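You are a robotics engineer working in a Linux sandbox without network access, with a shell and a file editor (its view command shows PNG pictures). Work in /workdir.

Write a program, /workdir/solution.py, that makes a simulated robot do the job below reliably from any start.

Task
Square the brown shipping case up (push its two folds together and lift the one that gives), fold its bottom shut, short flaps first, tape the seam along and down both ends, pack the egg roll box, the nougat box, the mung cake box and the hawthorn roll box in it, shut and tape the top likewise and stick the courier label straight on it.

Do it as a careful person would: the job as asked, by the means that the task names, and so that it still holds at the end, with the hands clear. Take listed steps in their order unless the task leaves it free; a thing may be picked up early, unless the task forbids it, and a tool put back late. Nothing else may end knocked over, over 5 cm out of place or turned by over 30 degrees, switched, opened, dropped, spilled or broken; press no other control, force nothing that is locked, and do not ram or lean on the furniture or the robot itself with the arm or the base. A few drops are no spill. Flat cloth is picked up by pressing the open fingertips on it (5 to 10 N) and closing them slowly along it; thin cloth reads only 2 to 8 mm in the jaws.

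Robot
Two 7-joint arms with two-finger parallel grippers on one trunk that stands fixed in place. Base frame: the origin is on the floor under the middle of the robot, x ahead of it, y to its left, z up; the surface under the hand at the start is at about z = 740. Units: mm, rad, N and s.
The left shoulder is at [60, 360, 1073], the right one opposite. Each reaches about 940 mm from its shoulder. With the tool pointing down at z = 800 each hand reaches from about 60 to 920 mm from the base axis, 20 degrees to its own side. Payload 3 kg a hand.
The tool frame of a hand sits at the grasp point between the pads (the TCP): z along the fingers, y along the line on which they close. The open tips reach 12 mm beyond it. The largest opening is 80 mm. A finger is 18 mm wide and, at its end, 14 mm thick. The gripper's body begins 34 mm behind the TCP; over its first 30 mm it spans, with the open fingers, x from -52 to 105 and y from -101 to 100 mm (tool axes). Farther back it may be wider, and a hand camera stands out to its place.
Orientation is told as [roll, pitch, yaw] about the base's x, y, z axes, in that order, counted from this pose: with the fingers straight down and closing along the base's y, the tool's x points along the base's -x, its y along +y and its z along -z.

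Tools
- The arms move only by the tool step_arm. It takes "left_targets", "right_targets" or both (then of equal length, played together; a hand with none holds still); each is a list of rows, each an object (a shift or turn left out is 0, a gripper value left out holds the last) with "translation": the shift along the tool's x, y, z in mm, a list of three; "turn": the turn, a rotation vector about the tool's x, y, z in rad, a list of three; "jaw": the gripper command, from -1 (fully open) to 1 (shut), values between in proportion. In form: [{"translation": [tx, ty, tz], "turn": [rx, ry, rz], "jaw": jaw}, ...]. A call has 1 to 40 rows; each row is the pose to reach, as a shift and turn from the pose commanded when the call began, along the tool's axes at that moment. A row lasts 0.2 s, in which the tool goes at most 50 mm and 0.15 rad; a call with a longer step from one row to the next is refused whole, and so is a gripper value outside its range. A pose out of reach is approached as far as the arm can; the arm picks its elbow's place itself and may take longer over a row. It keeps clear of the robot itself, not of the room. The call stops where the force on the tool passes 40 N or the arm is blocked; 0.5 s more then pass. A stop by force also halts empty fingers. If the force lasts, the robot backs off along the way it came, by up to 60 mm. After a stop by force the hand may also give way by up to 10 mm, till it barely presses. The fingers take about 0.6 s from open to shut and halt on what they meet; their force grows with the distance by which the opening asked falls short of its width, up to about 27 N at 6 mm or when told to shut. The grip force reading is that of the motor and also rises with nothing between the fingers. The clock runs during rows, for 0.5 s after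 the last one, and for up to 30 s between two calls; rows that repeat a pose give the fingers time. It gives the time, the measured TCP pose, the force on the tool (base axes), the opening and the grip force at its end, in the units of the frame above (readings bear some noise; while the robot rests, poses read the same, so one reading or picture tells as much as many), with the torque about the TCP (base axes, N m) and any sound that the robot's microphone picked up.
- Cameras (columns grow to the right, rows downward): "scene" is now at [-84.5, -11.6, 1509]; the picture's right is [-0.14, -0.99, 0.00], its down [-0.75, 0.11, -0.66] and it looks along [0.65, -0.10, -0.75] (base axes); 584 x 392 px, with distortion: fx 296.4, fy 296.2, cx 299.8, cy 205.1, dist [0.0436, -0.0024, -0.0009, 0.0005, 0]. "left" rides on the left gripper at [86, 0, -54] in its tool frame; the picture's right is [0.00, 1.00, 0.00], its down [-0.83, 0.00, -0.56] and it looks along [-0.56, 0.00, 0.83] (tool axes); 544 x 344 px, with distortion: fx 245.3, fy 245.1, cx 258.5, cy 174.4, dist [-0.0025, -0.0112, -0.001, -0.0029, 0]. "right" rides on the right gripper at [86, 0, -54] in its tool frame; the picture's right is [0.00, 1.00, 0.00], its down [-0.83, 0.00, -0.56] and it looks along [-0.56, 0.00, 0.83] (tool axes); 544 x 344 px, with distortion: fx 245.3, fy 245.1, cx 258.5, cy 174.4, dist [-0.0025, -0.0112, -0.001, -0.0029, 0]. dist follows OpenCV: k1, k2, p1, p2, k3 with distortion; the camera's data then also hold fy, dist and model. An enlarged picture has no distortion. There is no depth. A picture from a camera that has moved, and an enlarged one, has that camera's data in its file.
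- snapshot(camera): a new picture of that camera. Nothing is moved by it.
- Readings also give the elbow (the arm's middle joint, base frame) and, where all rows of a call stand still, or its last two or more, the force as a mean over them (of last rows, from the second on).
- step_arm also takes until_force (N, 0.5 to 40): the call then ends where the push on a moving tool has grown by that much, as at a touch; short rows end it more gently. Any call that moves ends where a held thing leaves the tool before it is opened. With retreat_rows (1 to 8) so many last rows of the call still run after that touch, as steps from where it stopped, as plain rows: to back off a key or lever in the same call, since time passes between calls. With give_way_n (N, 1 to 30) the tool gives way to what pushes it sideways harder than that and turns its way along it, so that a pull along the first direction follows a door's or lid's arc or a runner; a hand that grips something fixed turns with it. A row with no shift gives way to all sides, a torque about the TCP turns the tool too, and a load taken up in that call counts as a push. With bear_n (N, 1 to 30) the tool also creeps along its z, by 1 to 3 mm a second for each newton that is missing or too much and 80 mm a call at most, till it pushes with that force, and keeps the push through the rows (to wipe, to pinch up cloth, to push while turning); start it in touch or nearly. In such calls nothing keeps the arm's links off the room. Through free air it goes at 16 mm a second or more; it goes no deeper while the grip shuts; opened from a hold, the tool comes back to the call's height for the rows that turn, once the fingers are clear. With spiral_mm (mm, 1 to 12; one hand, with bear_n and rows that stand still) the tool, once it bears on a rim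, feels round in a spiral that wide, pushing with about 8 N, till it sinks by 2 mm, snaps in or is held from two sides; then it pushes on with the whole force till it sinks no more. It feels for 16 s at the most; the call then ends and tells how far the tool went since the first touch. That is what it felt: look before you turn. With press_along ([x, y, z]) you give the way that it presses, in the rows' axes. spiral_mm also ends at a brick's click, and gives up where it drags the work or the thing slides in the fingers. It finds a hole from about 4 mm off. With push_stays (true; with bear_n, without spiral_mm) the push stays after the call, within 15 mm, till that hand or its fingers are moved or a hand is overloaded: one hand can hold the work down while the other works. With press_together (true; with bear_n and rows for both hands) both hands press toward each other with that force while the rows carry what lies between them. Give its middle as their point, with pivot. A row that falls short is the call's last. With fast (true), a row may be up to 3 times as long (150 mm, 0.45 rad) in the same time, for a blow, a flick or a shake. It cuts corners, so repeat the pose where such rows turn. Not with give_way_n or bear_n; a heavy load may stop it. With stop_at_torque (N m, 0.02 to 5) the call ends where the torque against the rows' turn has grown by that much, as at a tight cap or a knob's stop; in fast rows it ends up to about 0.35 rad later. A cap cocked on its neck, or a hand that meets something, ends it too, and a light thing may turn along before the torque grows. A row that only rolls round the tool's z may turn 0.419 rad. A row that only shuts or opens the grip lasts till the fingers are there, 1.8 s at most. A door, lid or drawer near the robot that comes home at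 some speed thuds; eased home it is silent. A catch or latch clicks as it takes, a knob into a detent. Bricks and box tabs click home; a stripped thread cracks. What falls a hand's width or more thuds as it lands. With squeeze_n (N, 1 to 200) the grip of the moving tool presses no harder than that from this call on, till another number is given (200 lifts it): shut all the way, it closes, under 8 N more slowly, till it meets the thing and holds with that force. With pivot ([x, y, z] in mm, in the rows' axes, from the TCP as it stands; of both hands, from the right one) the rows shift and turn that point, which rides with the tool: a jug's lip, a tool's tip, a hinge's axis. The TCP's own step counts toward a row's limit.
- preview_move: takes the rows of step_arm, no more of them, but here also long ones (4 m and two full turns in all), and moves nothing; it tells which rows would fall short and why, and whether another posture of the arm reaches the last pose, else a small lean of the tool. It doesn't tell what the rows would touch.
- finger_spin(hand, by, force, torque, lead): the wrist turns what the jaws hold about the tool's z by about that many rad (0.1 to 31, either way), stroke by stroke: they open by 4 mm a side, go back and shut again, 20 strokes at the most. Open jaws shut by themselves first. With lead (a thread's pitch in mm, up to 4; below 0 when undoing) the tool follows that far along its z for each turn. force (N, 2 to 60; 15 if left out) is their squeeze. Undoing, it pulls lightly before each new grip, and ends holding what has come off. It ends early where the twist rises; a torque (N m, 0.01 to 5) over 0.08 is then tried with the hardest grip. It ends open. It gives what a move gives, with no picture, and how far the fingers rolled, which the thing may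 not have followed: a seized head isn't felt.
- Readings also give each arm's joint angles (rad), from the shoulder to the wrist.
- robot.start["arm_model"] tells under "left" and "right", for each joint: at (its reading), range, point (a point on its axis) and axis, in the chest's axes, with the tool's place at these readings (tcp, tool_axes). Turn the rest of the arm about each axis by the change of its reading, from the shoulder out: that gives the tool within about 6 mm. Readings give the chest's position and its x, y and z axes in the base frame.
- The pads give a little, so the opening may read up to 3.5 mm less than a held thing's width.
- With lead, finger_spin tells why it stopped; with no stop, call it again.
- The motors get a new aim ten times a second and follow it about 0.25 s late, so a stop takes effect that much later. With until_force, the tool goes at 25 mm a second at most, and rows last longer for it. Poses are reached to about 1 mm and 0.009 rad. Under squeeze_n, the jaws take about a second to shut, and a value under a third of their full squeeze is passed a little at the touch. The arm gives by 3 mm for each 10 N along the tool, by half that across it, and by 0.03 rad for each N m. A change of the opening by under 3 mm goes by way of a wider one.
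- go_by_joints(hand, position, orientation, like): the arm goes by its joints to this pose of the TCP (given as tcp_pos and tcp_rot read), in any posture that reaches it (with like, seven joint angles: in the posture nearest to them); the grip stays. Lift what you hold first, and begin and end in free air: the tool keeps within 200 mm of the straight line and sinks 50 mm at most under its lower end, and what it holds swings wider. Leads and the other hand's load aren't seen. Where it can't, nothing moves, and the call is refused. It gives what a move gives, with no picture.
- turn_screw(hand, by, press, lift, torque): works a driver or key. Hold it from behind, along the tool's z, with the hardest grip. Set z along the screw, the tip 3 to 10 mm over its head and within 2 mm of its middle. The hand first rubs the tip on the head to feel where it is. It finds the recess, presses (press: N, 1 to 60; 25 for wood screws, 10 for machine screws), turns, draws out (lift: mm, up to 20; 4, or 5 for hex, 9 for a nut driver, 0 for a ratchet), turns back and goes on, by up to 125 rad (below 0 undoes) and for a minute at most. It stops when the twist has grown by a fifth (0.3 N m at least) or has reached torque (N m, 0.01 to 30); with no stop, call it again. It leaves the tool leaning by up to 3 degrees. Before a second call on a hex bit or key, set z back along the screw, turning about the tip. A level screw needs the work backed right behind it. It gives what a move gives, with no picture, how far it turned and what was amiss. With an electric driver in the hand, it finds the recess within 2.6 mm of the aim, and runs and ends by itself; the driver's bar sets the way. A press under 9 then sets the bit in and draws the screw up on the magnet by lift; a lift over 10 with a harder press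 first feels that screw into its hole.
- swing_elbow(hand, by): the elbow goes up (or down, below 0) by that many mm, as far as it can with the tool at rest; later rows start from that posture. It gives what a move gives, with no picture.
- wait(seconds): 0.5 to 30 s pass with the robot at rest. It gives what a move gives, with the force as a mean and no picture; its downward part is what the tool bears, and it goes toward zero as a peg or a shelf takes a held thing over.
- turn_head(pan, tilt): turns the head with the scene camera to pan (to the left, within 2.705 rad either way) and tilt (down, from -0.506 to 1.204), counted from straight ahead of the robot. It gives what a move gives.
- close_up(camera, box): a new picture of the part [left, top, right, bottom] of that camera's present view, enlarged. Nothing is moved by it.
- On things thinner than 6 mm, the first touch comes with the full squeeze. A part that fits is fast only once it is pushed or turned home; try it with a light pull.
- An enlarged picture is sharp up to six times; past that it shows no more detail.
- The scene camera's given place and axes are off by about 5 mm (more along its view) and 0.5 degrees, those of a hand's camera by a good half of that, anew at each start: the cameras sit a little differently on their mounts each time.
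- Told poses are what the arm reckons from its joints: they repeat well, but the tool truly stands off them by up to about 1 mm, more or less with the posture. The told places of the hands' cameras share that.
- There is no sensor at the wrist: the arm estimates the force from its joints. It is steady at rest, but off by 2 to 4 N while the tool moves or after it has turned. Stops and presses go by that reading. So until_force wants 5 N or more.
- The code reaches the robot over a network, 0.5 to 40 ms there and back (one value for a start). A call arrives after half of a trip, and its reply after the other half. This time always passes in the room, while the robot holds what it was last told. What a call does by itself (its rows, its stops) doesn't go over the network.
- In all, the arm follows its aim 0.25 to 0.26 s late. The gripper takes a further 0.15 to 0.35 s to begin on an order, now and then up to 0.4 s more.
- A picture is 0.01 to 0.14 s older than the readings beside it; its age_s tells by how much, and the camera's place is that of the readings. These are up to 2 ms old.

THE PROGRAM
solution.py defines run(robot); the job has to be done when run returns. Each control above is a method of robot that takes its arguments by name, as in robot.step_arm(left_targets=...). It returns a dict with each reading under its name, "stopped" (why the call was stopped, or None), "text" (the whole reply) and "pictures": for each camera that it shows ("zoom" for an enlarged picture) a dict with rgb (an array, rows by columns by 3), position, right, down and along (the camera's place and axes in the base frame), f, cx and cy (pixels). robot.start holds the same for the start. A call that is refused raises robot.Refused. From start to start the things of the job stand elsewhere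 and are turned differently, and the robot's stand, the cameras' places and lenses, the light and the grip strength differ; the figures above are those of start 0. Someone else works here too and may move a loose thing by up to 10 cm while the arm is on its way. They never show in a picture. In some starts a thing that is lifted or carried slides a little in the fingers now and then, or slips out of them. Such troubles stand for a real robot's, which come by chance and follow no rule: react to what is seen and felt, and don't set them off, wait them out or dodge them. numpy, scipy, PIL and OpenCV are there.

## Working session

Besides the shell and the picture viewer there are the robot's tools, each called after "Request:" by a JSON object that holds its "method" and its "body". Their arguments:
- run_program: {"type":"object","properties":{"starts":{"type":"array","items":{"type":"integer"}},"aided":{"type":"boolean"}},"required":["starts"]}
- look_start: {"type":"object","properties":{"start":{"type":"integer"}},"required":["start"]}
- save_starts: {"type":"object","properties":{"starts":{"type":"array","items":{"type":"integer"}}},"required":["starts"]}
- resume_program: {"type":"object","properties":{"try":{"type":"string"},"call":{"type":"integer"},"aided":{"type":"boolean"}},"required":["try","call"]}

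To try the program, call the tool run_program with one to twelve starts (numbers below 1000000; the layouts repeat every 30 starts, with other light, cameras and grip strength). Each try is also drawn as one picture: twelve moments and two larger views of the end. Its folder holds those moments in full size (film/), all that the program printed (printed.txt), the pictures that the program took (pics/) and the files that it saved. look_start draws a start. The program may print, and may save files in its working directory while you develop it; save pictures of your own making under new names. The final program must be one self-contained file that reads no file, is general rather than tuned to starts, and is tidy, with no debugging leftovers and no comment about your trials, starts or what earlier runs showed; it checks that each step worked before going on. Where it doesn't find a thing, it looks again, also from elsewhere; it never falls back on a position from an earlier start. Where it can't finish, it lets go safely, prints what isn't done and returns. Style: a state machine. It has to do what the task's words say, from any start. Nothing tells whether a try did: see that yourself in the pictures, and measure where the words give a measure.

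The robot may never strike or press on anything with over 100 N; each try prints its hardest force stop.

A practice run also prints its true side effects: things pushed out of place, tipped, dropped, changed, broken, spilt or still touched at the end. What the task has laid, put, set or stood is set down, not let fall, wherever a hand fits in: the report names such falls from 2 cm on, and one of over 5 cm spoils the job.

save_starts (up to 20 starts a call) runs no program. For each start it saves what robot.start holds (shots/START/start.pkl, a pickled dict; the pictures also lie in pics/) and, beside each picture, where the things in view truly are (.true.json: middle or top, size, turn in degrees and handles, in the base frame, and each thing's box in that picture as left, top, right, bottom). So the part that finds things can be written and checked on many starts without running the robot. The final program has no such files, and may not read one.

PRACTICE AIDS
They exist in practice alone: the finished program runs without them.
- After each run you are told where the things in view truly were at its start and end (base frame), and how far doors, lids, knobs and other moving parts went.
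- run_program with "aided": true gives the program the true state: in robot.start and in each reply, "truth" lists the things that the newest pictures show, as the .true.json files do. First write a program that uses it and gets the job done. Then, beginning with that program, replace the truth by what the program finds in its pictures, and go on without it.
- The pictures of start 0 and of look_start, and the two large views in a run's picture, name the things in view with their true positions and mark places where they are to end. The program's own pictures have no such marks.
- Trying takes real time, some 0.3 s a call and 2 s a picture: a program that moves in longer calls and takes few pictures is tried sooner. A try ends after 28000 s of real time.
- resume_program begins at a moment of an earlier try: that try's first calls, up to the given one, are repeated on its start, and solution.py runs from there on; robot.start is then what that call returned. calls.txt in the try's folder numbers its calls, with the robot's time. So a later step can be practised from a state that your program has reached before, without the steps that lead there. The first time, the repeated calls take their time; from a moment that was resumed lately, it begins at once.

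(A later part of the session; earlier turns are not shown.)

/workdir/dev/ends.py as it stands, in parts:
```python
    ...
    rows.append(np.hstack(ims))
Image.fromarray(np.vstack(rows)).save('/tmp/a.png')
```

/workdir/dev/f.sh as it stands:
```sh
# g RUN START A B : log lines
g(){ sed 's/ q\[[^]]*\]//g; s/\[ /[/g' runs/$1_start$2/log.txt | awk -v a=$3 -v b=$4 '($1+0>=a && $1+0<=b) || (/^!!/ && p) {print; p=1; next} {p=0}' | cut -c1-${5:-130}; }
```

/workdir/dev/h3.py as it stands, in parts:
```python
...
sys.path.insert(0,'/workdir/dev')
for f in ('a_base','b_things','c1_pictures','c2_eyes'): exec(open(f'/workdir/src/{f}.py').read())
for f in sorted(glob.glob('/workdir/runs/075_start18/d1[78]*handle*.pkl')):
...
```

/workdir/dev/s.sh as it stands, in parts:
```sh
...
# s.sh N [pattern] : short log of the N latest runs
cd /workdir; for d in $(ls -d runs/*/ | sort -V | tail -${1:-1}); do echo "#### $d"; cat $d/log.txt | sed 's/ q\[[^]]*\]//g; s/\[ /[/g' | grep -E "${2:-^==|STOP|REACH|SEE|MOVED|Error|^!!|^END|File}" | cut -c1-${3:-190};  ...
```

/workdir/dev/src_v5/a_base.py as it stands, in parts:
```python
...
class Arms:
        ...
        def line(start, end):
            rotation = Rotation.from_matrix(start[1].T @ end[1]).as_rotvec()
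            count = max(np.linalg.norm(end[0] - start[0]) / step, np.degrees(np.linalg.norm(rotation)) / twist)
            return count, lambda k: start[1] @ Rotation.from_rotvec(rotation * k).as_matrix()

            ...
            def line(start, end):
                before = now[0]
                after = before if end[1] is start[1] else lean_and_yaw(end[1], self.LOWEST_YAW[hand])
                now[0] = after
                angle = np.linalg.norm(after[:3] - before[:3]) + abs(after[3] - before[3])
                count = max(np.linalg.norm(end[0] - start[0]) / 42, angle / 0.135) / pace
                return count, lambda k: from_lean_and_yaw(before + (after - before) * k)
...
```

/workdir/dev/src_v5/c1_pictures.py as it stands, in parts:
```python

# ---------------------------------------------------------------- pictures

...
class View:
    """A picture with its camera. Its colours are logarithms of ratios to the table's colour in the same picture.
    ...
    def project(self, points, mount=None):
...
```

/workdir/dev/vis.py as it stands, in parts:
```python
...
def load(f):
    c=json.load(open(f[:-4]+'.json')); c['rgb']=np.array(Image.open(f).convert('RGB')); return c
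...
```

Request:
{"method": "run_program", "body": {"starts": [7,18,19,32,34,36,38,44,45,46], "aided": true}}

```text
start 7: the program ran to its end; ended at 1068 s after 515 calls; force stops 0; side effects: none; picture: runs/076_start7/film.png
truly, at the start (base frame, mm): brown shipping case middle [496.0, -237.0, 742.0], turned -54.0 degrees; egg roll box middle [513.0, 72.0, 767.0], turned 149.0 degrees; brown shipping case inside top [460.0, -263.0, 818.0], turned -54.0 degrees; nougat box middle [560.0, 141.0, 763.0], turned 144.0 degrees; mung cake box middle [415.0, 138.0, 765.0], turned 143.0 degrees; hawthorn roll box middle [462.0, 207.0, 766.0], turned 148.0 degrees; courier label middle [689.0, -215.0, 815.0], turned -82.0 degrees; green order tray middle [488.0, 140.0, 746.0], turned 56.0 degrees; brown shipping case back bottom flap middle [511.0, -411.0, 751.0], turned to 0.0 degrees (shut 90.0, open 0.0); brown shipping case back wall middle [584.0, -359.0, 751.0], turned to 178.0 degrees (shut 90.0, open 0.0); red tape gun middle [508.0, -590.0, 769.0], turned -1.0 degrees; brown shipping case back top flap middle [656.0, -307.0, 751.0], turned to 0.0 degrees (shut 90.0, open 0.0); brown shipping case front bottom flap middle [424.0, -289.0, 742.0], turned to 0.0 degrees (shut 90.0, open 0.0); brown shipping case left bottom flap middle [407.0, -258.0, 748.0], turned to 0.0 degrees (shut 90.0, open 0.0); brown shipping case left top flap middle [545.0, -159.0, 748.0], turned to 0.0 degrees (shut 90.0, open 0.0); brown shipping case left wall middle [476.0, -209.0, 748.0], turned to 2.0 degrees (shut 90.0, open 0.0)
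truly, at the end (base frame, mm): brown shipping case middle [455.0, -148.0, 792.0], turned -91.0 degrees; courier label middle [417.0, -146.0, 845.0], turned -1.0 degrees; red tape gun middle [511.0, -586.0, 769.0], turned -1.0 degrees; brown shipping case right top flap middle [376.0, -224.0, 839.0], turned to 89.7 degrees (shut 90.0, open 0.0); brown shipping case right wall middle [377.0, -262.0, 792.0], turned to 87.5 degrees (shut 90.0, open 0.0); green order tray middle [488.0, 140.0, 746.0], turned 56.0 degrees; brown shipping case front top flap middle [417.0, -148.0, 843.0], turned to 90.0 degrees (shut 90.0, open 0.0); brown shipping case back top flap middle [340.0, -153.0, 843.0], turned to 89.9 degrees (shut 90.0, open 0.0); brown shipping case back wall middle [302.0, -153.0, 792.0], turned to 92.5 degrees (shut 90.0, open 0.0)
truly, parts that move: brown shipping case back bottom flap turns from 90 (shut) to 0 (open) degrees: 0 at the start, -62.8 to 90.4 on the way, 90 at the end; brown shipping case back wall turns from 90 (shut) to 0 (open) degrees: 178 at the start, 45.9 to 178 on the way, 92.5 at the end; brown shipping case back top flap turns from 90 (shut) to 0 (open) degrees: 0 at the start, -87.8 to 90.2 on the way, 89.9 at the end; brown shipping case front bottom flap turns from 90 (shut) to 0 (open) degrees: 0 at the start, -63.1 to 90.2 on the way, 90 at the end; brown shipping case left bottom flap turns from 90 (shut) to 0 (open) degrees: 0 at the start, 0 to 117.4 on the way, 89.7 at the end; brown shipping case left top flap turns from 90 (shut) to 0 (open) degrees: 0 at the start, -64.7 to 104.5 on the way, 89.7 at the end; brown shipping case left wall turns from 90 (shut) to 0 (open) degrees: 2 at the start, 2 to 134.1 on the way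, 87.5 at the end; brown shipping case front top flap turns from 90 (shut) to 0 (open) degrees: 0 at the start, -87.3 to 90.4 on the way, 90 at the end

start 18: the program ran to its end; ended at 1048 s after 553 calls; force stops 0; side effects: none; picture: runs/076_start18/film.png
truly, at the start (base frame, mm): brown shipping case middle [609.0, -204.0, 742.0], turned -84.0 degrees; egg roll box middle [659.0, 253.0, 767.0], turned -35.0 degrees; brown shipping case inside top [565.0, -208.0, 818.0], turned -84.0 degrees; nougat box middle [608.0, 187.0, 763.0], turned -40.0 degrees; mung cake box middle [752.0, 180.0, 765.0], turned -41.0 degrees; hawthorn roll box middle [701.0, 114.0, 766.0], turned -36.0 degrees; courier label middle [824.0, -168.0, 815.0], turned -60.0 degrees; green order tray middle [680.0, 183.0, 746.0], turned -128.0 degrees; brown shipping case back bottom flap middle [536.0, -362.0, 751.0], turned to 0.0 degrees (shut 90.0, open 0.0); brown shipping case front bottom flap middle [521.0, -212.0, 742.0], turned to 0.0 degrees (shut 90.0, open 0.0); brown shipping case left bottom flap middle [521.0, -177.0, 748.0], turned to 0.0 degrees (shut 90.0, open 0.0); brown shipping case back wall middle [624.0, -353.0, 751.0], turned to 178.0 degrees (shut 90.0, open 0.0); brown shipping case left wall middle [606.0, -169.0, 748.0], turned to 2.0 degrees (shut 90.0, open 0.0); brown shipping case back top flap middle [712.0, -344.0, 751.0], turned to 0.0 degrees (shut 90.0, open 0.0); brown shipping case front top flap middle [698.0, -195.0, 742.0], turned to 0.0 degrees (shut 90.0, open 0.0); brown shipping case left top flap middle [690.0, -160.0, 748.0], turned to 0.0 degrees (shut 90.0, open 0.0)
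truly, at the end (base frame, mm): brown shipping case middle [342.0, -83.0, 52.0], turned -31.0 degrees; brown shipping case inside top [382.0, -17.0, 97.0], turned -31.0 degrees; courier label middle [824.0, -168.0, 815.0], turned -60.0 degrees; red tape gun middle [619.0, -605.0, 769.0], turned -22.0 degrees; green order tray middle [680.0, 183.0, 746.0], turned -128.0 degrees
truly, parts that move: brown shipping case back bottom flap turns from 90 (shut) to 0 (open) degrees: 0 at the start, -62.9 to 90.4 on the way, 90 at the end; brown shipping case front bottom flap turns from 90 (shut) to 0 (open) degrees: 0 at the start, -63.5 to 90.3 on the way, 90 at the end; brown shipping case left bottom flap turns from 90 (shut) to 0 (open) degrees: 0 at the start, 0 to 117.7 on the way, 89.7 at the end; brown shipping case back wall turns from 90 (shut) to 0 (open) degrees: 178 at the start, 45.7 to 178 on the way, 92.5 at the end; brown shipping case left wall turns from 90 (shut) to 0 (open) degrees: 2 at the start, 2 to 134.3 on the way, 87.5 at the end; brown shipping case back top flap turns from 90 (shut) to 0 (open) degrees: 0 at the start, -87.2 to 90.1 on the way, 89.9 at the end; brown shipping case front top flap turns from 90 (shut) to 0 (open) degrees: 0 at the start, -87.4 to 90.4 on the way, 89.9 at the end; brown shipping case left top flap turns from 90 (shut) to 0 (open) degrees: 0 at the start, -62.8 to 104.5 on the way, 89.7 at the end
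Setback while packing the boxes: a move was cut short (stopped in row 7 (left hand): the held thing left the tool; the commanded pose is now the measured one).
Setback while sticking the label on: the case is not to be seen as it should be.
Setback while sticking the label on: the case is not to be seen as it should be.
Setback while sticking the label on: the case is not to be seen as it should be.
Setback while sticking the label on: the case is not to be seen as it should be.
Setback while sticking the label on: the case is not to be seen as it should be.
Setback while sticking the label on: the case is not to be seen as it should be.
Not done: sticking the label on.

start 19: the program ran to its end; ended at 994 s after 485 calls; force stops 0; side effects: none; picture: runs/076_start19/film.png
truly, at the start (base frame, mm): brown shipping case middle [437.0, -72.0, 742.0], turned -100.0 degrees; egg roll box middle [535.0, 216.0, 767.0], turned 5.0 degrees; brown shipping case inside top [393.0, -64.0, 818.0], turned -100.0 degrees; nougat box middle [539.0, 132.0, 763.0], turned 0.0 degrees; mung cake box middle [653.0, 220.0, 765.0], turned -1.0 degrees; hawthorn roll box middle [656.0, 136.0, 766.0], turned 4.0 degrees; courier label middle [670.0, 0.0, 815.0], turned -93.0 degrees; brown shipping case back top flap middle [498.0, -235.0, 751.0], turned to 0.0 degrees (shut 90.0, open 0.0); brown shipping case front top flap middle [524.0, -88.0, 742.0], turned to 0.0 degrees (shut 90.0, open 0.0); brown shipping case left top flap middle [526.0, -52.0, 748.0], turned to 0.0 degrees (shut 90.0, open 0.0); brown shipping case back wall middle [411.0, -220.0, 751.0], turned to 178.0 degrees (shut 90.0, open 0.0); brown shipping case left wall middle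 [443.0, -38.0, 748.0], turned to 2.0 degrees (shut 90.0, open 0.0); green order tray middle [596.0, 176.0, 746.0], turned -88.0 degrees; label feeder middle [708.0, -2.0, 777.0], turned -93.0 degrees; shipping case leaflet middle [808.0, -313.0, 873.0], turned -86.0 degrees; red tape gun middle [513.0, -404.0, 769.0], turned -22.0 degrees
truly, at the end (base frame, mm): brown shipping case middle [453.0, -149.0, 792.0], turned -90.0 degrees; courier label middle [415.0, -148.0, 845.0], turned 0.0 degrees; red tape gun middle [513.0, -403.0, 769.0], turned -21.0 degrees; brown shipping case right top flap middle [374.0, -225.0, 839.0], turned to 89.8 degrees (shut 90.0, open 0.0); brown shipping case right wall middle [376.0, -263.0, 792.0], turned to 87.5 degrees (shut 90.0, open 0.0); green order tray middle [596.0, 176.0, 746.0], turned -88.0 degrees; brown shipping case front top flap middle [415.0, -148.0, 843.0], turned to 90.1 degrees (shut 90.0, open 0.0); brown shipping case back top flap middle [338.0, -154.0, 843.0], turned to 90.0 degrees (shut 90.0, open 0.0); brown shipping case back wall middle [300.0, -154.0, 792.0], turned to 92.5 degrees (shut 90.0, open 0.0)
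truly, parts that move: brown shipping case back top flap turns from 90 (shut) to 0 (open) degrees: 0 at the start, -86.8 to 90.3 on the way, 90 at the end; brown shipping case front top flap turns from 90 (shut) to 0 (open) degrees: 0 at the start, -87.4 to 90.4 on the way, 90.1 at the end; brown shipping case left top flap turns from 90 (shut) to 0 (open) degrees: 0 at the start, -60.3 to 105.2 on the way, 89.7 at the end; brown shipping case back wall turns from 90 (shut) to 0 (open) degrees: 178 at the start, 45.9 to 178 on the way, 92.5 at the end; brown shipping case left wall turns from 90 (shut) to 0 (open) degrees: 2 at the start, 2 to 134.1 on the way, 87.5 at the end; brown shipping case back bottom flap turns from 90 (shut) to 0 (open) degrees: 0 at the start, -63.5 to 90.4 on the way, 90 at the end; brown shipping case right top flap turns from 90 (shut) to 0 (open) degrees: -0 at the start, -64.6 to 105.7 on the way, 89.8 at the end; brown shipping case right wall turns from 90 (shut) to 0 (open) degrees: 2 at the start, 2 to 91 on the way, 87.5 at the end

start 32: the program ran to its end; ended at 1128 s after 589 calls; force stops 0; side effects: none; picture: runs/076_start32/film.png
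truly, at the start (base frame, mm): egg roll box middle [758.0, 6.0, 767.0], turned 149.0 degrees; brown shipping case inside top [436.0, -192.0, 818.0], turned -105.0 degrees; nougat box middle [805.0, 76.0, 763.0], turned 144.0 degrees; mung cake box middle [660.0, 72.0, 765.0], turned 143.0 degrees; hawthorn roll box middle [708.0, 142.0, 766.0], turned 148.0 degrees; courier label middle [756.0, -147.0, 815.0], turned -98.0 degrees; brown shipping case back top flap middle [525.0, -372.0, 751.0], turned to 0.0 degrees (shut 90.0, open 0.0); red tape gun middle [550.0, -521.0, 769.0], turned 6.0 degrees; brown shipping case back wall middle [439.0, -349.0, 751.0], turned to 178.0 degrees (shut 90.0, open 0.0); brown shipping case front top flap middle [565.0, -228.0, 742.0], turned to 0.0 degrees (shut 90.0, open 0.0); brown shipping case back bottom flap middle [354.0, -325.0, 751.0], turned to 0.0 degrees (shut 90.0, open 0.0); brown shipping case left top flap middle [570.0, -193.0, 748.0], turned to 0.0 degrees (shut 90.0, open 0.0); brown shipping case left wall middle [488.0, -170.0, 748.0], turned to 2.0 degrees (shut 90.0, open 0.0); shipping case leaflet middle [862.0, -492.0, 873.0], turned -85.0 degrees; brown shipping case front bottom flap middle [393.0, -181.0, 742.0], turned to 0.0 degrees (shut 90.0, open 0.0); brown shipping case left bottom flap middle [406.0, -148.0, 748.0], turned to 0.0 degrees (shut 90.0, open 0.0)
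truly, at the end (base frame, mm): brown shipping case middle [454.0, -148.0, 792.0], turned -90.0 degrees; courier label middle [416.0, -147.0, 845.0], turned 0.0 degrees; red tape gun middle [555.0, -522.0, 769.0], turned 6.0 degrees; brown shipping case right top flap middle [375.0, -225.0, 839.0], turned to 89.7 degrees (shut 90.0, open 0.0); brown shipping case right wall middle [377.0, -263.0, 792.0], turned to 87.5 degrees (shut 90.0, open 0.0); brown shipping case front top flap middle [416.0, -148.0, 843.0], turned to 89.9 degrees (shut 90.0, open 0.0); brown shipping case back top flap middle [339.0, -154.0, 843.0], turned to 89.8 degrees (shut 90.0, open 0.0); brown shipping case back wall middle [300.0, -154.0, 792.0], turned to 92.5 degrees (shut 90.0, open 0.0)
truly, parts that move: brown shipping case back top flap turns from 90 (shut) to 0 (open) degrees: 0 at the start, -87.3 to 90.3 on the way, 89.8 at the end; brown shipping case back wall turns from 90 (shut) to 0 (open) degrees: 178 at the start, 45.8 to 178 on the way, 92.5 at the end; brown shipping case front top flap turns from 90 (shut) to 0 (open) degrees: 0 at the start, -87.1 to 90.4 on the way, 89.9 at the end; brown shipping case back bottom flap turns from 90 (shut) to 0 (open) degrees: 0 at the start, -63.5 to 90.4 on the way, 90 at the end; brown shipping case left top flap turns from 90 (shut) to 0 (open) degrees: 0 at the start, -60.2 to 104.8 on the way, 89.7 at the end; brown shipping case left wall turns from 90 (shut) to 0 (open) degrees: 2 at the start, 2 to 134.2 on the way, 87.5 at the end; brown shipping case front bottom flap turns from 90 (shut) to 0 (open) degrees: 0 at the start, -63.5 to 90.2 on the way, 90 at the end; brown shipping case left bottom flap turns from 90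 (shut) to 0 (open) degrees: 0 at the start, 0 to 117 on the way, 89.7 at the end
Setback while packing the boxes: a move was cut short (stopped in row 8 (left hand): the held thing left the tool; the commanded pose is now the measured one).
Setback while packing the boxes: a move was cut short (stopped in row 8 (left hand): the held thing left the tool; the commanded pose is now the measured one).
Setback while packing the boxes: a move was cut short (stopped in row 7 (left hand): the held thing left the tool; the commanded pose is now the measured one).

start 34: the program ran to its end; ended at 987 s after 476 calls; force stops 0; side effects: none; picture: runs/076_start34/film.png
truly, at the start (base frame, mm): brown shipping case middle [447.0, -212.0, 742.0], turned -90.0 degrees; egg roll box middle [327.0, 180.0, 767.0], turned 8.0 degrees; brown shipping case inside top [402.0, -212.0, 818.0], turned -90.0 degrees; nougat box middle [335.0, 96.0, 763.0], turned 3.0 degrees; mung cake box middle [445.0, 191.0, 765.0], turned 2.0 degrees; hawthorn roll box middle [452.0, 107.0, 766.0], turned 7.0 degrees; courier label middle [635.0, -163.0, 815.0], turned -96.0 degrees; green order tray middle [390.0, 144.0, 746.0], turned -85.0 degrees; brown shipping case back wall middle [446.0, -362.0, 751.0], turned to 178.0 degrees (shut 90.0, open 0.0); brown shipping case back top flap middle [535.0, -363.0, 751.0], turned to 0.0 degrees (shut 90.0, open 0.0); brown shipping case left wall middle [447.0, -177.0, 748.0], turned to 2.0 degrees (shut 90.0, open 0.0); brown shipping case back bottom flap middle [357.0, -362.0, 751.0], turned to 0.0 degrees (shut 90.0, open 0.0); brown shipping case front top flap middle [535.0, -213.0, 742.0], turned to 0.0 degrees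 (shut 90.0, open 0.0); brown shipping case front bottom flap middle [358.0, -212.0, 742.0], turned to 0.0 degrees (shut 90.0, open 0.0); brown shipping case left top flap middle [532.0, -178.0, 748.0], turned to 0.0 degrees (shut 90.0, open 0.0); brown shipping case left bottom flap middle [362.0, -177.0, 748.0], turned to 0.0 degrees (shut 90.0, open 0.0)
truly, at the end (base frame, mm): brown shipping case middle [454.0, -147.0, 792.0], turned -90.0 degrees; courier label middle [419.0, -145.0, 845.0], turned 0.0 degrees; red tape gun middle [426.0, -561.0, 769.0], turned 3.0 degrees; brown shipping case right top flap middle [376.0, -223.0, 839.0], turned to 89.8 degrees (shut 90.0, open 0.0); brown shipping case right wall middle [377.0, -262.0, 792.0], turned to 87.5 degrees (shut 90.0, open 0.0); green order tray middle [390.0, 144.0, 746.0], turned -85.0 degrees; brown shipping case front top flap middle [416.0, -147.0, 843.0], turned to 90.1 degrees (shut 90.0, open 0.0); brown shipping case back top flap middle [339.0, -153.0, 843.0], turned to 90.0 degrees (shut 90.0, open 0.0); brown shipping case back wall middle [301.0, -153.0, 792.0], turned to 92.5 degrees (shut 90.0, open 0.0); shipping case leaflet middle [821.0, -494.0, 873.0], turned -87.0 degrees
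truly, parts that move: brown shipping case back wall turns from 90 (shut) to 0 (open) degrees: 178 at the start, 45.8 to 178 on the way, 92.5 at the end; brown shipping case back top flap turns from 90 (shut) to 0 (open) degrees: 0 at the start, -87.2 to 90.3 on the way, 90 at the end; brown shipping case left wall turns from 90 (shut) to 0 (open) degrees: 2 at the start, 2 to 134.2 on the way, 87.5 at the end; brown shipping case back bottom flap turns from 90 (shut) to 0 (open) degrees: 0 at the start, -64.1 to 90.4 on the way, 90 at the end; brown shipping case front top flap turns from 90 (shut) to 0 (open) degrees: 0 at the start, -87.9 to 90.4 on the way, 90.1 at the end; brown shipping case front bottom flap turns from 90 (shut) to 0 (open) degrees: 0 at the start, -63.3 to 90.3 on the way, 90 at the end; brown shipping case left top flap turns from 90 (shut) to 0 (open) degrees: 0 at the start, -58.9 to 106.4 on the way, 89.8 at the end; brown shipping case left bottom flap turns from 90 (shut) to 0 (open) degrees: 0 at the start, 0 to 117.9 on the way, 89.7 at the end

start 36: the program ran to its end; ended at 1008 s after 499 calls; force stops 0; side effects: none; picture: runs/076_start36/film.png
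truly, at the start (base frame, mm): brown shipping case middle [500.0, -156.0, 742.0], turned -71.0 degrees; egg roll box middle [805.0, 77.0, 767.0], turned -168.0 degrees; brown shipping case inside top [458.0, -171.0, 818.0], turned -71.0 degrees; nougat box middle [792.0, 160.0, 763.0], turned -173.0 degrees; mung cake box middle [688.0, 59.0, 765.0], turned -174.0 degrees; hawthorn roll box middle [676.0, 142.0, 766.0], turned -169.0 degrees; courier label middle [686.0, -171.0, 815.0], turned -77.0 degrees; brown shipping case back bottom flap middle [465.0, -327.0, 751.0], turned to 0.0 degrees (shut 90.0, open 0.0); brown shipping case back wall middle [549.0, -298.0, 751.0], turned to 178.0 degrees (shut 90.0, open 0.0); brown shipping case back top flap middle [633.0, -269.0, 751.0], turned to 0.0 degrees (shut 90.0, open 0.0); red tape gun middle [553.0, -518.0, 769.0], turned -17.0 degrees; brown shipping case front bottom flap middle [416.0, -185.0, 742.0], turned to 0.0 degrees (shut 90.0, open 0.0); brown shipping case left bottom flap middle [408.0, -151.0, 748.0], turned to 0.0 degrees (shut 90.0, open 0.0); brown shipping case left wall middle [488.0, -123.0, 748.0], turned to 2.0 degrees (shut 90.0, open 0.0); brown shipping case front top flap middle [584.0, -127.0, 742.0], turned to 0.0 degrees (shut 90.0, open 0.0); brown shipping case left top flap middle [569.0, -95.0, 748.0], turned to 0.0 degrees (shut 90.0, open 0.0)
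truly, at the end (base frame, mm): brown shipping case middle [455.0, -147.0, 792.0], turned -90.0 degrees; courier label middle [416.0, -147.0, 845.0], turned 0.0 degrees; red tape gun middle [553.0, -517.0, 769.0], turned -16.0 degrees; brown shipping case right top flap middle [376.0, -224.0, 839.0], turned to 89.8 degrees (shut 90.0, open 0.0); brown shipping case right wall middle [378.0, -262.0, 792.0], turned to 87.5 degrees (shut 90.0, open 0.0); brown shipping case front top flap middle [417.0, -147.0, 843.0], turned to 90.1 degrees (shut 90.0, open 0.0); brown shipping case back top flap middle [339.0, -153.0, 843.0], turned to 90.0 degrees (shut 90.0, open 0.0); brown shipping case back wall middle [301.0, -153.0, 792.0], turned to 92.5 degrees (shut 90.0, open 0.0)
truly, parts that move: brown shipping case back bottom flap turns from 90 (shut) to 0 (open) degrees: 0 at the start, -64.4 to 90.4 on the way, 90 at the end; brown shipping case back wall turns from 90 (shut) to 0 (open) degrees: 178 at the start, 45.2 to 178 on the way, 92.5 at the end; brown shipping case back top flap turns from 90 (shut) to 0 (open) degrees: 0 at the start, -88 to 90.3 on the way, 90 at the end; brown shipping case front bottom flap turns from 90 (shut) to 0 (open) degrees: 0 at the start, -63.1 to 90.3 on the way, 90 at the end; brown shipping case left bottom flap turns from 90 (shut) to 0 (open) degrees: 0 at the start, 0 to 115.5 on the way, 89.7 at the end; brown shipping case left wall turns from 90 (shut) to 0 (open) degrees: 2 at the start, 2 to 134.8 on the way, 87.5 at the end; brown shipping case front top flap turns from 90 (shut) to 0 (open) degrees: 0 at the start, -87.3 to 90.4 on the way, 90.1 at the end; brown shipping case left top flap turns from 90 (shut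) to 0 (open) degrees: 0 at the start, -62.9 to 105.3 on the way, 89.7 at the end

start 38: the program ran to its end; ended at 1011 s after 490 calls; force stops 0; side effects: none; picture: runs/076_start38/film.png
truly, at the start (base frame, mm): brown shipping case middle [519.0, -22.0, 742.0], turned -129.0 degrees; egg roll box middle [610.0, 275.0, 767.0], turned 59.0 degrees; brown shipping case inside top [484.0, 5.0, 818.0], turned -129.0 degrees; nougat box middle [679.0, 228.0, 763.0], turned 54.0 degrees; mung cake box middle [677.0, 372.0, 765.0], turned 53.0 degrees; hawthorn roll box middle [746.0, 325.0, 766.0], turned 58.0 degrees; courier label middle [763.0, -17.0, 815.0], turned -62.0 degrees; brown shipping case front top flap middle [588.0, -78.0, 742.0], turned to 0.0 degrees (shut 90.0, open 0.0); brown shipping case left top flap middle [607.0, -48.0, 748.0], turned to 0.0 degrees (shut 90.0, open 0.0); brown shipping case back top flap middle [495.0, -195.0, 751.0], turned to 0.0 degrees (shut 90.0, open 0.0); brown shipping case left wall middle [540.0, 5.0, 748.0], turned to 2.0 degrees (shut 90.0, open 0.0); brown shipping case back wall middle [425.0, -140.0, 751.0], turned to 178.0 degrees (shut 90.0, open 0.0); brown shipping case left bottom flap middle [474.0, 58.0, 748.0], turned to 0.0 degrees (shut 90.0, open 0.0); brown shipping case front bottom flap middle [449.0, 33.0, 742.0], turned to 0.0 degrees (shut 90.0, open 0.0); brown shipping case back bottom flap middle [356.0, -84.0, 751.0], turned to 0.0 degrees (shut 90.0, open 0.0); label feeder middle [796.0, 1.0, 777.0], turned -62.0 degrees
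truly, at the end (base frame, mm): brown shipping case middle [454.0, -148.0, 792.0], turned -90.0 degrees; courier label middle [415.0, -148.0, 845.0], turned 0.0 degrees; red tape gun middle [551.0, -408.0, 769.0], turned -26.0 degrees; brown shipping case right top flap middle [375.0, -224.0, 839.0], turned to 89.7 degrees (shut 90.0, open 0.0); brown shipping case right wall middle [376.0, -262.0, 792.0], turned to 87.5 degrees (shut 90.0, open 0.0); brown shipping case front top flap middle [416.0, -148.0, 843.0], turned to 90.0 degrees (shut 90.0, open 0.0); brown shipping case back top flap middle [339.0, -153.0, 843.0], turned to 90.0 degrees (shut 90.0, open 0.0); green order tray middle [678.0, 300.0, 746.0], turned -34.0 degrees; brown shipping case back wall middle [300.0, -153.0, 792.0], turned to 92.5 degrees (shut 90.0, open 0.0)
truly, parts that move: brown shipping case front top flap turns from 90 (shut) to 0 (open) degrees: 0 at the start, -87.4 to 90.4 on the way, 90 at the end; brown shipping case left top flap turns from 90 (shut) to 0 (open) degrees: 0 at the start, -64.4 to 104.5 on the way, 89.7 at the end; brown shipping case back top flap turns from 90 (shut) to 0 (open) degrees: 0 at the start, -88.2 to 90.3 on the way, 90 at the end; brown shipping case left wall turns from 90 (shut) to 0 (open) degrees: 2 at the start, 2 to 134.7 on the way, 87.5 at the end; brown shipping case back wall turns from 90 (shut) to 0 (open) degrees: 178 at the start, 45.3 to 178 on the way, 92.5 at the end; brown shipping case left bottom flap turns from 90 (shut) to 0 (open) degrees: 0 at the start, 0 to 117.1 on the way, 89.7 at the end; brown shipping case front bottom flap turns from 90 (shut) to 0 (open) degrees: 0 at the start, -63.2 to 90.3 on the way,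 90 at the end; brown shipping case back bottom flap turns from 90 (shut) to 0 (open) degrees: 0 at the start, -64.2 to 90.4 on the way, 90 at the end

start 44: the program ran to its end; ended at 1063 s after 504 calls; force stops 0; side effects: none; picture: runs/076_start44/film.png
truly, at the start (base frame, mm): egg roll box middle [503.0, 123.0, 767.0], turned 48.0 degrees; brown shipping case inside top [390.0, -191.0, 818.0], turned -67.0 degrees; nougat box middle [563.0, 63.0, 763.0], turned 43.0 degrees; mung cake box middle [587.0, 206.0, 765.0], turned 42.0 degrees; hawthorn roll box middle [646.0, 146.0, 766.0], turned 47.0 degrees; courier label middle [673.0, -94.0, 815.0], turned -91.0 degrees; brown shipping case back wall middle [488.0, -312.0, 751.0], turned to 178.0 degrees (shut 90.0, open 0.0); green order tray middle [575.0, 134.0, 746.0], turned -45.0 degrees; brown shipping case back top flap middle [570.0, -278.0, 751.0], turned to 0.0 degrees (shut 90.0, open 0.0); brown shipping case back bottom flap middle [406.0, -346.0, 751.0], turned to 0.0 degrees (shut 90.0, open 0.0); brown shipping case left wall middle [417.0, -141.0, 748.0], turned to 2.0 degrees (shut 90.0, open 0.0); brown shipping case front top flap middle [513.0, -140.0, 742.0], turned to 0.0 degrees (shut 90.0, open 0.0); brown shipping case left top flap middle [496.0, -109.0, 748.0], turned to 0.0 degrees (shut 90.0, open 0.0); brown shipping case front bottom flap middle [349.0, -208.0, 742.0], turned to 0.0 degrees (shut 90.0, open 0.0); brown shipping case left bottom flap middle [339.0, -174.0, 748.0], turned to 0.0 degrees (shut 90.0, open 0.0); label feeder middle [711.0, -94.0, 777.0], turned -91.0 degrees
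truly, at the end (base frame, mm): brown shipping case middle [454.0, -148.0, 792.0], turned -90.0 degrees; courier label middle [416.0, -148.0, 845.0], turned 0.0 degrees; red tape gun middle [501.0, -569.0, 769.0], turned -26.0 degrees; brown shipping case right top flap middle [376.0, -225.0, 839.0], turned to 89.7 degrees (shut 90.0, open 0.0); brown shipping case right wall middle [377.0, -263.0, 792.0], turned to 87.5 degrees (shut 90.0, open 0.0); brown shipping case front top flap middle [416.0, -148.0, 843.0], turned to 90.0 degrees (shut 90.0, open 0.0); brown shipping case back top flap middle [339.0, -154.0, 843.0], turned to 90.0 degrees (shut 90.0, open 0.0); green order tray middle [575.0, 134.0, 746.0], turned -45.0 degrees; shipping case leaflet middle [791.0, -431.0, 873.0], turned -86.0 degrees; brown shipping case back wall middle [301.0, -154.0, 792.0], turned to 92.5 degrees (shut 90.0, open 0.0)
truly, parts that move: brown shipping case back wall turns from 90 (shut) to 0 (open) degrees: 178 at the start, 45.6 to 178 on the way, 92.5 at the end; brown shipping case back top flap turns from 90 (shut) to 0 (open) degrees: 0 at the start, -87.6 to 90.3 on the way, 90 at the end; brown shipping case back bottom flap turns from 90 (shut) to 0 (open) degrees: 0 at the start, -63.1 to 90.4 on the way, 90 at the end; brown shipping case left wall turns from 90 (shut) to 0 (open) degrees: 2 at the start, 2 to 134.4 on the way, 87.5 at the end; brown shipping case front top flap turns from 90 (shut) to 0 (open) degrees: 0 at the start, -86.8 to 90.4 on the way, 90 at the end; brown shipping case left top flap turns from 90 (shut) to 0 (open) degrees: 0 at the start, -59.6 to 105.5 on the way, 89.7 at the end; brown shipping case front bottom flap turns from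 90 (shut) to 0 (open) degrees: 0 at the start, -63.3 to 90.3 on the way, 90 at the end; brown shipping case left bottom flap turns from 90 (shut) to 0 (open) degrees: 0 at the start, 0 to 117.5 on the way, 89.7 at the end

start 45: the program ran to its end; ended at 1005 s after 489 calls; force stops 0; side effects: none; picture: runs/076_start45/film.png
truly, at the start (base frame, mm): brown shipping case middle [456.0, -35.0, 742.0], turned -85.0 degrees; egg roll box middle [571.0, 351.0, 767.0], turned -60.0 degrees; brown shipping case inside top [411.0, -39.0, 818.0], turned -85.0 degrees; nougat box middle [496.0, 313.0, 763.0], turned -65.0 degrees; mung cake box middle [624.0, 246.0, 765.0], turned -66.0 degrees; hawthorn roll box middle [549.0, 208.0, 766.0], turned -61.0 degrees; courier label middle [672.0, 5.0, 815.0], turned -101.0 degrees; brown shipping case back top flap middle [558.0, -176.0, 751.0], turned to 0.0 degrees (shut 90.0, open 0.0); brown shipping case back wall middle [470.0, -184.0, 751.0], turned to 178.0 degrees (shut 90.0, open 0.0); green order tray middle [560.0, 279.0, 746.0], turned -153.0 degrees; brown shipping case front top flap middle [544.0, -26.0, 742.0], turned to 0.0 degrees (shut 90.0, open 0.0); brown shipping case back bottom flap middle [382.0, -192.0, 751.0], turned to 0.0 degrees (shut 90.0, open 0.0); brown shipping case left top flap middle [537.0, 8.0, 748.0], turned to 0.0 degrees (shut 90.0, open 0.0); brown shipping case left wall middle [452.0, 0.0, 748.0], turned to 2.0 degrees (shut 90.0, open 0.0); label feeder middle [710.0, -3.0, 777.0], turned -101.0 degrees; brown shipping case front bottom flap middle [367.0, -43.0, 742.0], turned to 0.0 degrees (shut 90.0, open 0.0)
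truly, at the end (base frame, mm): brown shipping case middle [455.0, -148.0, 792.0], turned -90.0 degrees; courier label middle [417.0, -146.0, 845.0], turned -1.0 degrees; red tape gun middle [478.0, -479.0, 769.0], turned -18.0 degrees; brown shipping case right top flap middle [376.0, -224.0, 839.0], turned to 89.7 degrees (shut 90.0, open 0.0); green order tray middle [560.0, 279.0, 746.0], turned -153.0 degrees; brown shipping case right wall middle [378.0, -262.0, 792.0], turned to 87.5 degrees (shut 90.0, open 0.0); brown shipping case front top flap middle [417.0, -148.0, 843.0], turned to 90.1 degrees (shut 90.0, open 0.0); brown shipping case back top flap middle [340.0, -153.0, 843.0], turned to 90.0 degrees (shut 90.0, open 0.0); brown shipping case back wall middle [302.0, -153.0, 792.0], turned to 92.5 degrees (shut 90.0, open 0.0)
truly, parts that move: brown shipping case back top flap turns from 90 (shut) to 0 (open) degrees: 0 at the start, -88.2 to 90.3 on the way, 90 at the end; brown shipping case back wall turns from 90 (shut) to 0 (open) degrees: 178 at the start, 45.6 to 178 on the way, 92.5 at the end; brown shipping case front top flap turns from 90 (shut) to 0 (open) degrees: 0 at the start, -87.4 to 90.4 on the way, 90.1 at the end; brown shipping case back bottom flap turns from 90 (shut) to 0 (open) degrees: 0 at the start, -63.9 to 90.5 on the way, 90 at the end; brown shipping case left top flap turns from 90 (shut) to 0 (open) degrees: 0 at the start, -58.1 to 106.8 on the way, 89.7 at the end; brown shipping case left wall turns from 90 (shut) to 0 (open) degrees: 2 at the start, 2 to 134.4 on the way, 87.5 at the end; brown shipping case front bottom flap turns from 90 (shut) to 0 (open) degrees: 0 at the start, -63.8 to 90.3 on the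 way, 90 at the end; brown shipping case right wall turns from 90 (shut) to 0 (open) degrees: 2 at the start, 2 to 91 on the way, 87.5 at the end

start 46: the program ran to its end; ended at 1043 s after 489 calls; force stops 0; side effects: none; picture: runs/076_start46/film.png
truly, at the start (base frame, mm): brown shipping case middle [475.0, -178.0, 742.0], turned -97.0 degrees; egg roll box middle [624.0, 137.0, 767.0], turned -135.0 degrees; brown shipping case inside top [431.0, -172.0, 818.0], turned -97.0 degrees; nougat box middle [568.0, 200.0, 763.0], turned -140.0 degrees; mung cake box middle [536.0, 59.0, 765.0], turned -141.0 degrees; hawthorn roll box middle [480.0, 121.0, 766.0], turned -136.0 degrees; courier label middle [662.0, -160.0, 815.0], turned -90.0 degrees; brown shipping case back wall middle [456.0, -326.0, 751.0], turned to 178.0 degrees (shut 90.0, open 0.0); brown shipping case back top flap middle [544.0, -337.0, 751.0], turned to 0.0 degrees (shut 90.0, open 0.0); brown shipping case back bottom flap middle [368.0, -315.0, 751.0], turned to 0.0 degrees (shut 90.0, open 0.0); brown shipping case front top flap middle [563.0, -189.0, 742.0], turned to 0.0 degrees (shut 90.0, open 0.0); brown shipping case left wall middle [479.0, -143.0, 748.0], turned to 2.0 degrees (shut 90.0, open 0.0); brown shipping case left top flap middle [564.0, -153.0, 748.0], turned to 0.0 degrees (shut 90.0, open 0.0); brown shipping case front bottom flap middle [387.0, -166.0, 742.0], turned to 0.0 degrees (shut 90.0, open 0.0); brown shipping case left bottom flap middle [395.0, -132.0, 748.0], turned to 0.0 degrees (shut 90.0, open 0.0); label feeder middle [700.0, -160.0, 777.0], turned -90.0 degrees
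truly, at the end (base frame, mm): brown shipping case middle [454.0, -148.0, 792.0], turned -90.0 degrees; courier label middle [415.0, -147.0, 845.0], turned 0.0 degrees; red tape gun middle [476.0, -589.0, 769.0], turned 0.0 degrees; brown shipping case right top flap middle [375.0, -224.0, 839.0], turned to 89.8 degrees (shut 90.0, open 0.0); brown shipping case right wall middle [377.0, -263.0, 792.0], turned to 87.5 degrees (shut 90.0, open 0.0); green order tray middle [552.0, 129.0, 746.0], turned 132.0 degrees; brown shipping case front top flap middle [415.0, -148.0, 843.0], turned to 90.1 degrees (shut 90.0, open 0.0); brown shipping case back top flap middle [338.0, -154.0, 843.0], turned to 90.0 degrees (shut 90.0, open 0.0); brown shipping case back wall middle [300.0, -154.0, 792.0], turned to 92.5 degrees (shut 90.0, open 0.0); shipping case leaflet middle [821.0, -460.0, 873.0], turned -90.0 degrees
truly, parts that move: brown shipping case back wall turns from 90 (shut) to 0 (open) degrees: 178 at the start, 45.3 to 178 on the way, 92.5 at the end; brown shipping case back top flap turns from 90 (shut) to 0 (open) degrees: 0 at the start, -87.5 to 90.3 on the way, 90 at the end; brown shipping case back bottom flap turns from 90 (shut) to 0 (open) degrees: 0 at the start, -63.5 to 90.5 on the way, 90 at the end; brown shipping case front top flap turns from 90 (shut) to 0 (open) degrees: 0 at the start, -88.2 to 90.4 on the way, 90.1 at the end; brown shipping case left wall turns from 90 (shut) to 0 (open) degrees: 2 at the start, 2 to 134.7 on the way, 87.5 at the end; brown shipping case left top flap turns from 90 (shut) to 0 (open) degrees: 0 at the start, -67.5 to 105.7 on the way, 89.8 at the end; brown shipping case front bottom flap turns from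 90 (shut) to 0 (open) degrees: 0 at the start, -63.8 to 90.3 on the way, 90 at the end; brown shipping case left bottom flap turns from 90 (shut) to 0 (open) degrees: 0 at the start, 0 to 118.7 on the way, 89.7 at the end
```

```bash
cd /workdir; . dev/f.sh; grep -E "^==|^!!" runs/076_start18/log.txt | cut -c1-150; n=$(grep "== label" runs/076_start18/log.txt | head -1 | awk '{print $5}'); g 076 18 $((n-12)) $((n+16)) 220
```

```text
== begin from call 0 t 0.0
== clear_gun from call 10 t 5.1
== lay_out from call 32 t 31.7
== square from call 56 t 70.7
== stand from call 76 t 133.9
== shut_bottom from call 87 t 162.0
== tape_bottom from call 115 t 244.9
== turn_over from call 198 t 409.6
== open_top from call 211 t 441.8
== pack from call 223 t 476.6
== pack from call 243 t 507.3
== pack from call 263 t 541.7
== pack from call 283 t 571.8
!! Setback while packing the boxes: a move was cut short (stopped in row 7 (left hand): the held thing left the tool; the commanded pose is now the me
== pack from call 301 t 597.2
== shut_top from call 325 t 638.4
== tape_top from call 350 t 712.9
== label from call 434 t 881.6
!! Setback while sticking the label on: the case is not to be seen as it should be.
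== label from call 457 t 923.0
!! Setback while sticking the label on: the case is not to be seen as it should be.
== label from call 470 t 939.7
!! Setback while sticking the label on: the case is not to be seen as it should be.
== label from call 483 t 956.0
!! Setback while sticking the label on: the case is not to be seen as it should be.
== label from call 496 t 973.0
!! Setback while sticking the label on: the case is not to be seen as it should be.
== label from call 509 t 990.2
!! Setback while sticking the label on: the case is not to be seen as it should be.
!! Not done: sticking the label on.
== return_gun from call 522 t 1008.4
== end at call 544 t 1032.4 {'pack': 1, 'label': 6}
422 put_gun R[460.6 -635.3 869.1] F[-0. -0. 0.] g60.0 
423 rest R[430.3 -479.4 1040.1] F[-0. -0. 1.] g79.8 
424 rest R[430.2 -479.4 1040. ] F[-0. -0. 2.] g79.8 
425 MOVED red tape gun [495.0, -625.0, 1019.0] -12.0 -> [495.0, -625.0, 769.0] -12.0 tilt 0
425 SEE standing_case  [471.8 -159.8] -122.2 flaps=[100.7 90. 91. 82.9] err[-0.4 0.3 -0.2] [0.96] z792.0 btf=90 bw=92 fBf=90 ftf=90 rBf=90 rtf=90 rw=88
426 SEE seam_is_taped  True trueNone [] 
427 end_is_taped L[551.6 10.7 940.3] F[0. -1. 4.] g80.2 
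429 rest L[419.2 340.2 1039.7] F[0. 0. -3.] g80.2 
430 rest L[419.8 339.3 1040.1] F[0. 1. -3.] g80.2 
430 SEE end_is_taped  True trueNone [] 
431 end_is_taped R[391.4 -331. 940. ] F[1. -0. 2.] g79.8 
433 rest R[429.9 -479.9 1040.6] F[0. 0. 0.] g79.8 
434 rest R[430.4 -479.8 1040.5] F[0. 0. 0.] g79.8 
434 SEE end_is_taped  True trueNone [] 
435 SEE standing_case  [471.5 -159.8] -122.2 flaps=[99.9 90. 91.1 82.7] err[-0.7 0.3 -0.2] [0.96] z792.0 btf=90 bw=92 fBf=90 ftf=90 ltf=90 rtf=90 rw=88
436 reach_ends L[550.8 -33.4 831. ] F[1. 1. -4.] g30.0 R[392.4 -286.1 831.5] F[-1. -0. -0.] g29.6 
437 clamp L[542. -50. 832.1] F[9. 9. -4.] g30.0 R[403.3 -267.2 831.9] F[-8. -10. 1.] g29.6 
438 carry L[378.1 -20.3 838.7] F[4. 15. -7.] g30.0 R[377. -277.6 838.9] F[-2. -13. -2.] g30.0 
439 carry L[378.6 -20.8 832. ] F[3. 15. 0.] g30.0 R[376.8 -278. 831.9] F[-4. -15. 3.] g30.4 
440 release L[376.8 4.1 841.5] F[2. 1. -5.] g30.0 R[377. -304.1 842.3] F[-1. 0. 1.] g29.6 thud, thud
441 release L[376.8 34.3 951.6] F[1. 2. -5.] g30.0 R[496.8 -325. 911.6] F[-1. -1. -0.] g29.6 
442 rest L[420. 340.5 1040.1] F[-1. 0. -2.] g79.4 R[430. -479.9 1040. ] F[-0. 0. 1.] g79.8 
443 rest L[419.8 339.7 1039.9] F[-1. 0. -2.] g79.4 
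444 rest R[429.9 -480. 1039.9] F[-0. 0. 1.] g79.8 
445 MOVED case [539.0, -198.0, 792.0] -122.0 -> [330.0, -94.0, 67.0] -28.0 tilt 90
445 MOVED egg roll box [498.0, -118.0, 766.0] -33.0 -> [381.0, -48.0, 70.0] -111.0 tilt 176
445 MOVED nougat box [500.0, -113.0, 800.0] -33.0 -> [334.0, -19.0, 41.0] -126.0 tilt 166
445 MOVED mung cake box [452.0, -192.0, 800.0] -31.0 -> [401.0, -67.0, 32.0] -119.0 tilt 172
445 MOVED hawthorn roll box [450.0, -193.0, 765.0] -32.0 -> [435.0, -62.0, 64.0] -106.0 tilt 169
446 standing_case R[355.1 -231.1 1115.4] F[2. -1. 0.] g79.8 
448 rest R[430.3 -479.6 1039.8] F[1. 1. 1.] g79.8 
449 rest R[430.3 -479.6 1039.8] F[1. 1. 1.] g79.8 
450 standing_case R[304.4 -192.2 1116.5] F[1. -0. 0.] g79.8 
```

```bash
cd /workdir; . dev/f.sh; for s in 18 32; do awk '/^== pack/{p=1} /^== shut_top/{p=0} p&&/MOVED|!!|STOP|is_packed/' runs/076_start$s/log.txt | sed 's/ q\[[^]]*\]//g' | cut -c1-150; echo; done
```

```text
235 MOVED egg roll box [659.0, 253.0, 767.0] -35.0 -> [658.0, 251.0, 967.0] -35.0 tilt 0
241 MOVED egg roll box [658.0, 251.0, 967.0] -35.0 -> [496.0, -117.0, 766.0] -34.0 tilt 0
241 SEE is_packed egg roll box True true[ 496. -117. -34.] [] tilt0 z[747.0, 785.0]
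255 MOVED hawthorn roll box [701.0, 114.0, 766.0] -36.0 -> [699.0, 113.0, 966.0] -36.0 tilt 0
261 MOVED hawthorn roll box [699.0, 113.0, 966.0] -36.0 -> [446.0, -193.0, 765.0] -33.0 tilt 0
261 SEE is_packed hawthorn roll box True true[ 446. -193. -33.] [] tilt0 z[747.0, 783.0]
275 MOVED nougat box [608.0, 187.0, 763.0] -40.0 -> [606.0, 185.0, 963.0] -40.0 tilt 0
281 MOVED nougat box [606.0, 185.0, 963.0] -40.0 -> [498.0, -114.0, 800.0] -34.0 tilt 0
281 SEE is_packed nougat box True true[ 498. -114. -34.] [] tilt0 z[785.0, 815.0]
294 pick_box L[751.4 180.4 896.8] F[-0. 0. -0.] g0.0  STOP stopped in row 7 (left hand): the held thing left the tool; the commanded pose is now the m
!! Setback while packing the boxes: a move was cut short (stopped in row 7 (left hand): the held thing left the tool; the commanded pose is now the me
304 SEE is_packed mung cake box False true[752. 179. -41.] [] tilt0 z[748.0, 782.0]
317 MOVED mung cake box [752.0, 179.0, 765.0] -41.0 -> [750.0, 177.0, 964.0] -41.0 tilt 0
323 MOVED mung cake box [750.0, 177.0, 964.0] -41.0 -> [448.0, -193.0, 800.0] -33.0 tilt 0
323 SEE is_packed mung cake box True true[ 448. -193. -33.] [] tilt0 z[783.0, 817.0]

236 put L[380.2 229.7 775.3] F[1. 0. 1.] g46.5  STOP stopped in row 8 (left hand): the force on the tool changed by as much as was asked; the commande
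242 MOVED egg roll box [758.0, 6.0, 767.0] 149.0 -> [379.0, 230.0, 759.0] 149.0 tilt 0
251 pick_box L[379. 229.6 918.1] F[-0. -0. 0.] g0.0  STOP stopped in row 8 (left hand): the held thing left the tool; the commanded pose is now the me
!! Setback while packing the boxes: a move was cut short (stopped in row 8 (left hand): the held thing left the tool; the commanded pose is now the me
259 MOVED egg roll box [379.0, 230.0, 759.0] 149.0 -> [387.0, 234.0, 759.0] 157.0 tilt 0
261 SEE is_packed egg roll box False true[387. 234. 157.] [] tilt0 z[740.0, 778.0]
273 pick_box L[385.2 234.3 923.1] F[ 1. 1. -1.] g0.0  STOP stopped in row 8 (left hand): the held thing left the tool; the commanded pose is now the m
!! Setback while packing the boxes: a move was cut short (stopped in row 8 (left hand): the held thing left the tool; the commanded pose is now the me
281 MOVED egg roll box [387.0, 234.0, 759.0] 157.0 -> [393.0, 243.0, 759.0] 168.0 tilt 0
283 SEE is_packed egg roll box False true[393. 243. 168.] [] tilt0 z[740.0, 778.0]
296 MOVED egg roll box [393.0, 243.0, 759.0] 168.0 -> [392.0, 243.0, 959.0] 168.0 tilt 0
302 MOVED egg roll box [392.0, 243.0, 959.0] 168.0 -> [501.0, -113.0, 766.0] 147.0 tilt 0
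302 SEE is_packed egg roll box True true[ 501. -113. 147.] [] tilt0 z[747.0, 785.0]
307 SEE is_packed hawthorn roll box False true[708. 142. 148.] [] tilt0 z[748.0, 784.0]
320 MOVED hawthorn roll box [708.0, 142.0, 766.0] 148.0 -> [707.0, 141.0, 966.0] 148.0 tilt 0
326 MOVED hawthorn roll box [707.0, 141.0, 966.0] 148.0 -> [450.0, -190.0, 765.0] 146.0 tilt 0
326 SEE is_packed hawthorn roll box True true[ 450. -190. 146.] [] tilt0 z[747.0, 783.0]
331 SEE is_packed nougat box False true[805. 76. 144.] [] tilt0 z[748.0, 778.0]
351 MOVED nougat box [805.0, 76.0, 763.0] 144.0 -> [379.0, 231.0, 755.0] 144.0 tilt 0
360 pick_box L[379.1 230.6 892.3] F[-1. -0. -1.] g0.0  STOP stopped in row 7 (left hand): the held thing left the tool; the commanded pose is now the 
!! Setback while packing the boxes: a move was cut short (stopped in row 7 (left hand): the held thing left the tool; the commanded pose is now the me
370 SEE is_packed nougat box False true[379. 232. 145.] [] tilt0 z[740.0, 770.0]
383 MOVED nougat box [379.0, 232.0, 755.0] 145.0 -> [379.0, 232.0, 955.0] 145.0 tilt 0
389 MOVED nougat box [379.0, 232.0, 955.0] 145.0 -> [501.0, -108.0, 800.0] 147.0 tilt 0
389 SEE is_packed nougat box True true[ 501. -108. 147.] [] tilt0 z[785.0, 815.0]
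394 SEE is_packed mung cake box False true[660. 72. 143.] [] tilt0 z[748.0, 782.0]
407 MOVED mung cake box [660.0, 72.0, 765.0] 143.0 -> [661.0, 74.0, 964.0] 143.0 tilt 0
413 MOVED mung cake box [661.0, 74.0, 964.0] 143.0 -> [444.0, -182.0, 800.0] 147.0 tilt 0
413 SEE is_packed mung cake box True true[ 444. -182. 147.] [] tilt0 z[783.0, 817.0]
```

```bash
cd /workdir; cat > dev/e1.py <<'E'
import sys,glob,pickle,types
for f in ('a_base','b_things','c1_pictures'): exec(open(f'/workdir/src/{f}.py').read())
from PIL import Image
ims=[]
xs=np.arange(1000,100,-4.); ys=np.arange(700,-1000,-4.)
for s in range(20):
    st=pickle.load(open(f'/workdir/shots/{s}/start.pkl','rb')); v=View(st['pictures']['scene'],np.zeros(6))
    P=np.stack([*np.meshgrid(xs,ys,indexing='ij'),np.full((len(xs),len(ys)),740.)],-1)
    px=v.project(P).astype('f4'); im=cv2.remap(v.picture['rgb'],px[...,0],px[...,1],cv2.INTER_LINEAR)
    for x in (300,400): cv2.line(im,(0,int((1000-x)/4)),(425,int((1000-x)/4)),(255,0,255),1)
    cv2.putText(im,str(s),(2,14),0,.5,(255,255,0)); ims.append(im)
Image.fromarray(np.vstack([np.hstack(ims[i:i+4]) for i in range(0,20,4)])).save('/tmp/a.png')
E
python3 dev/e1.py
```

```text
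(no output)
```

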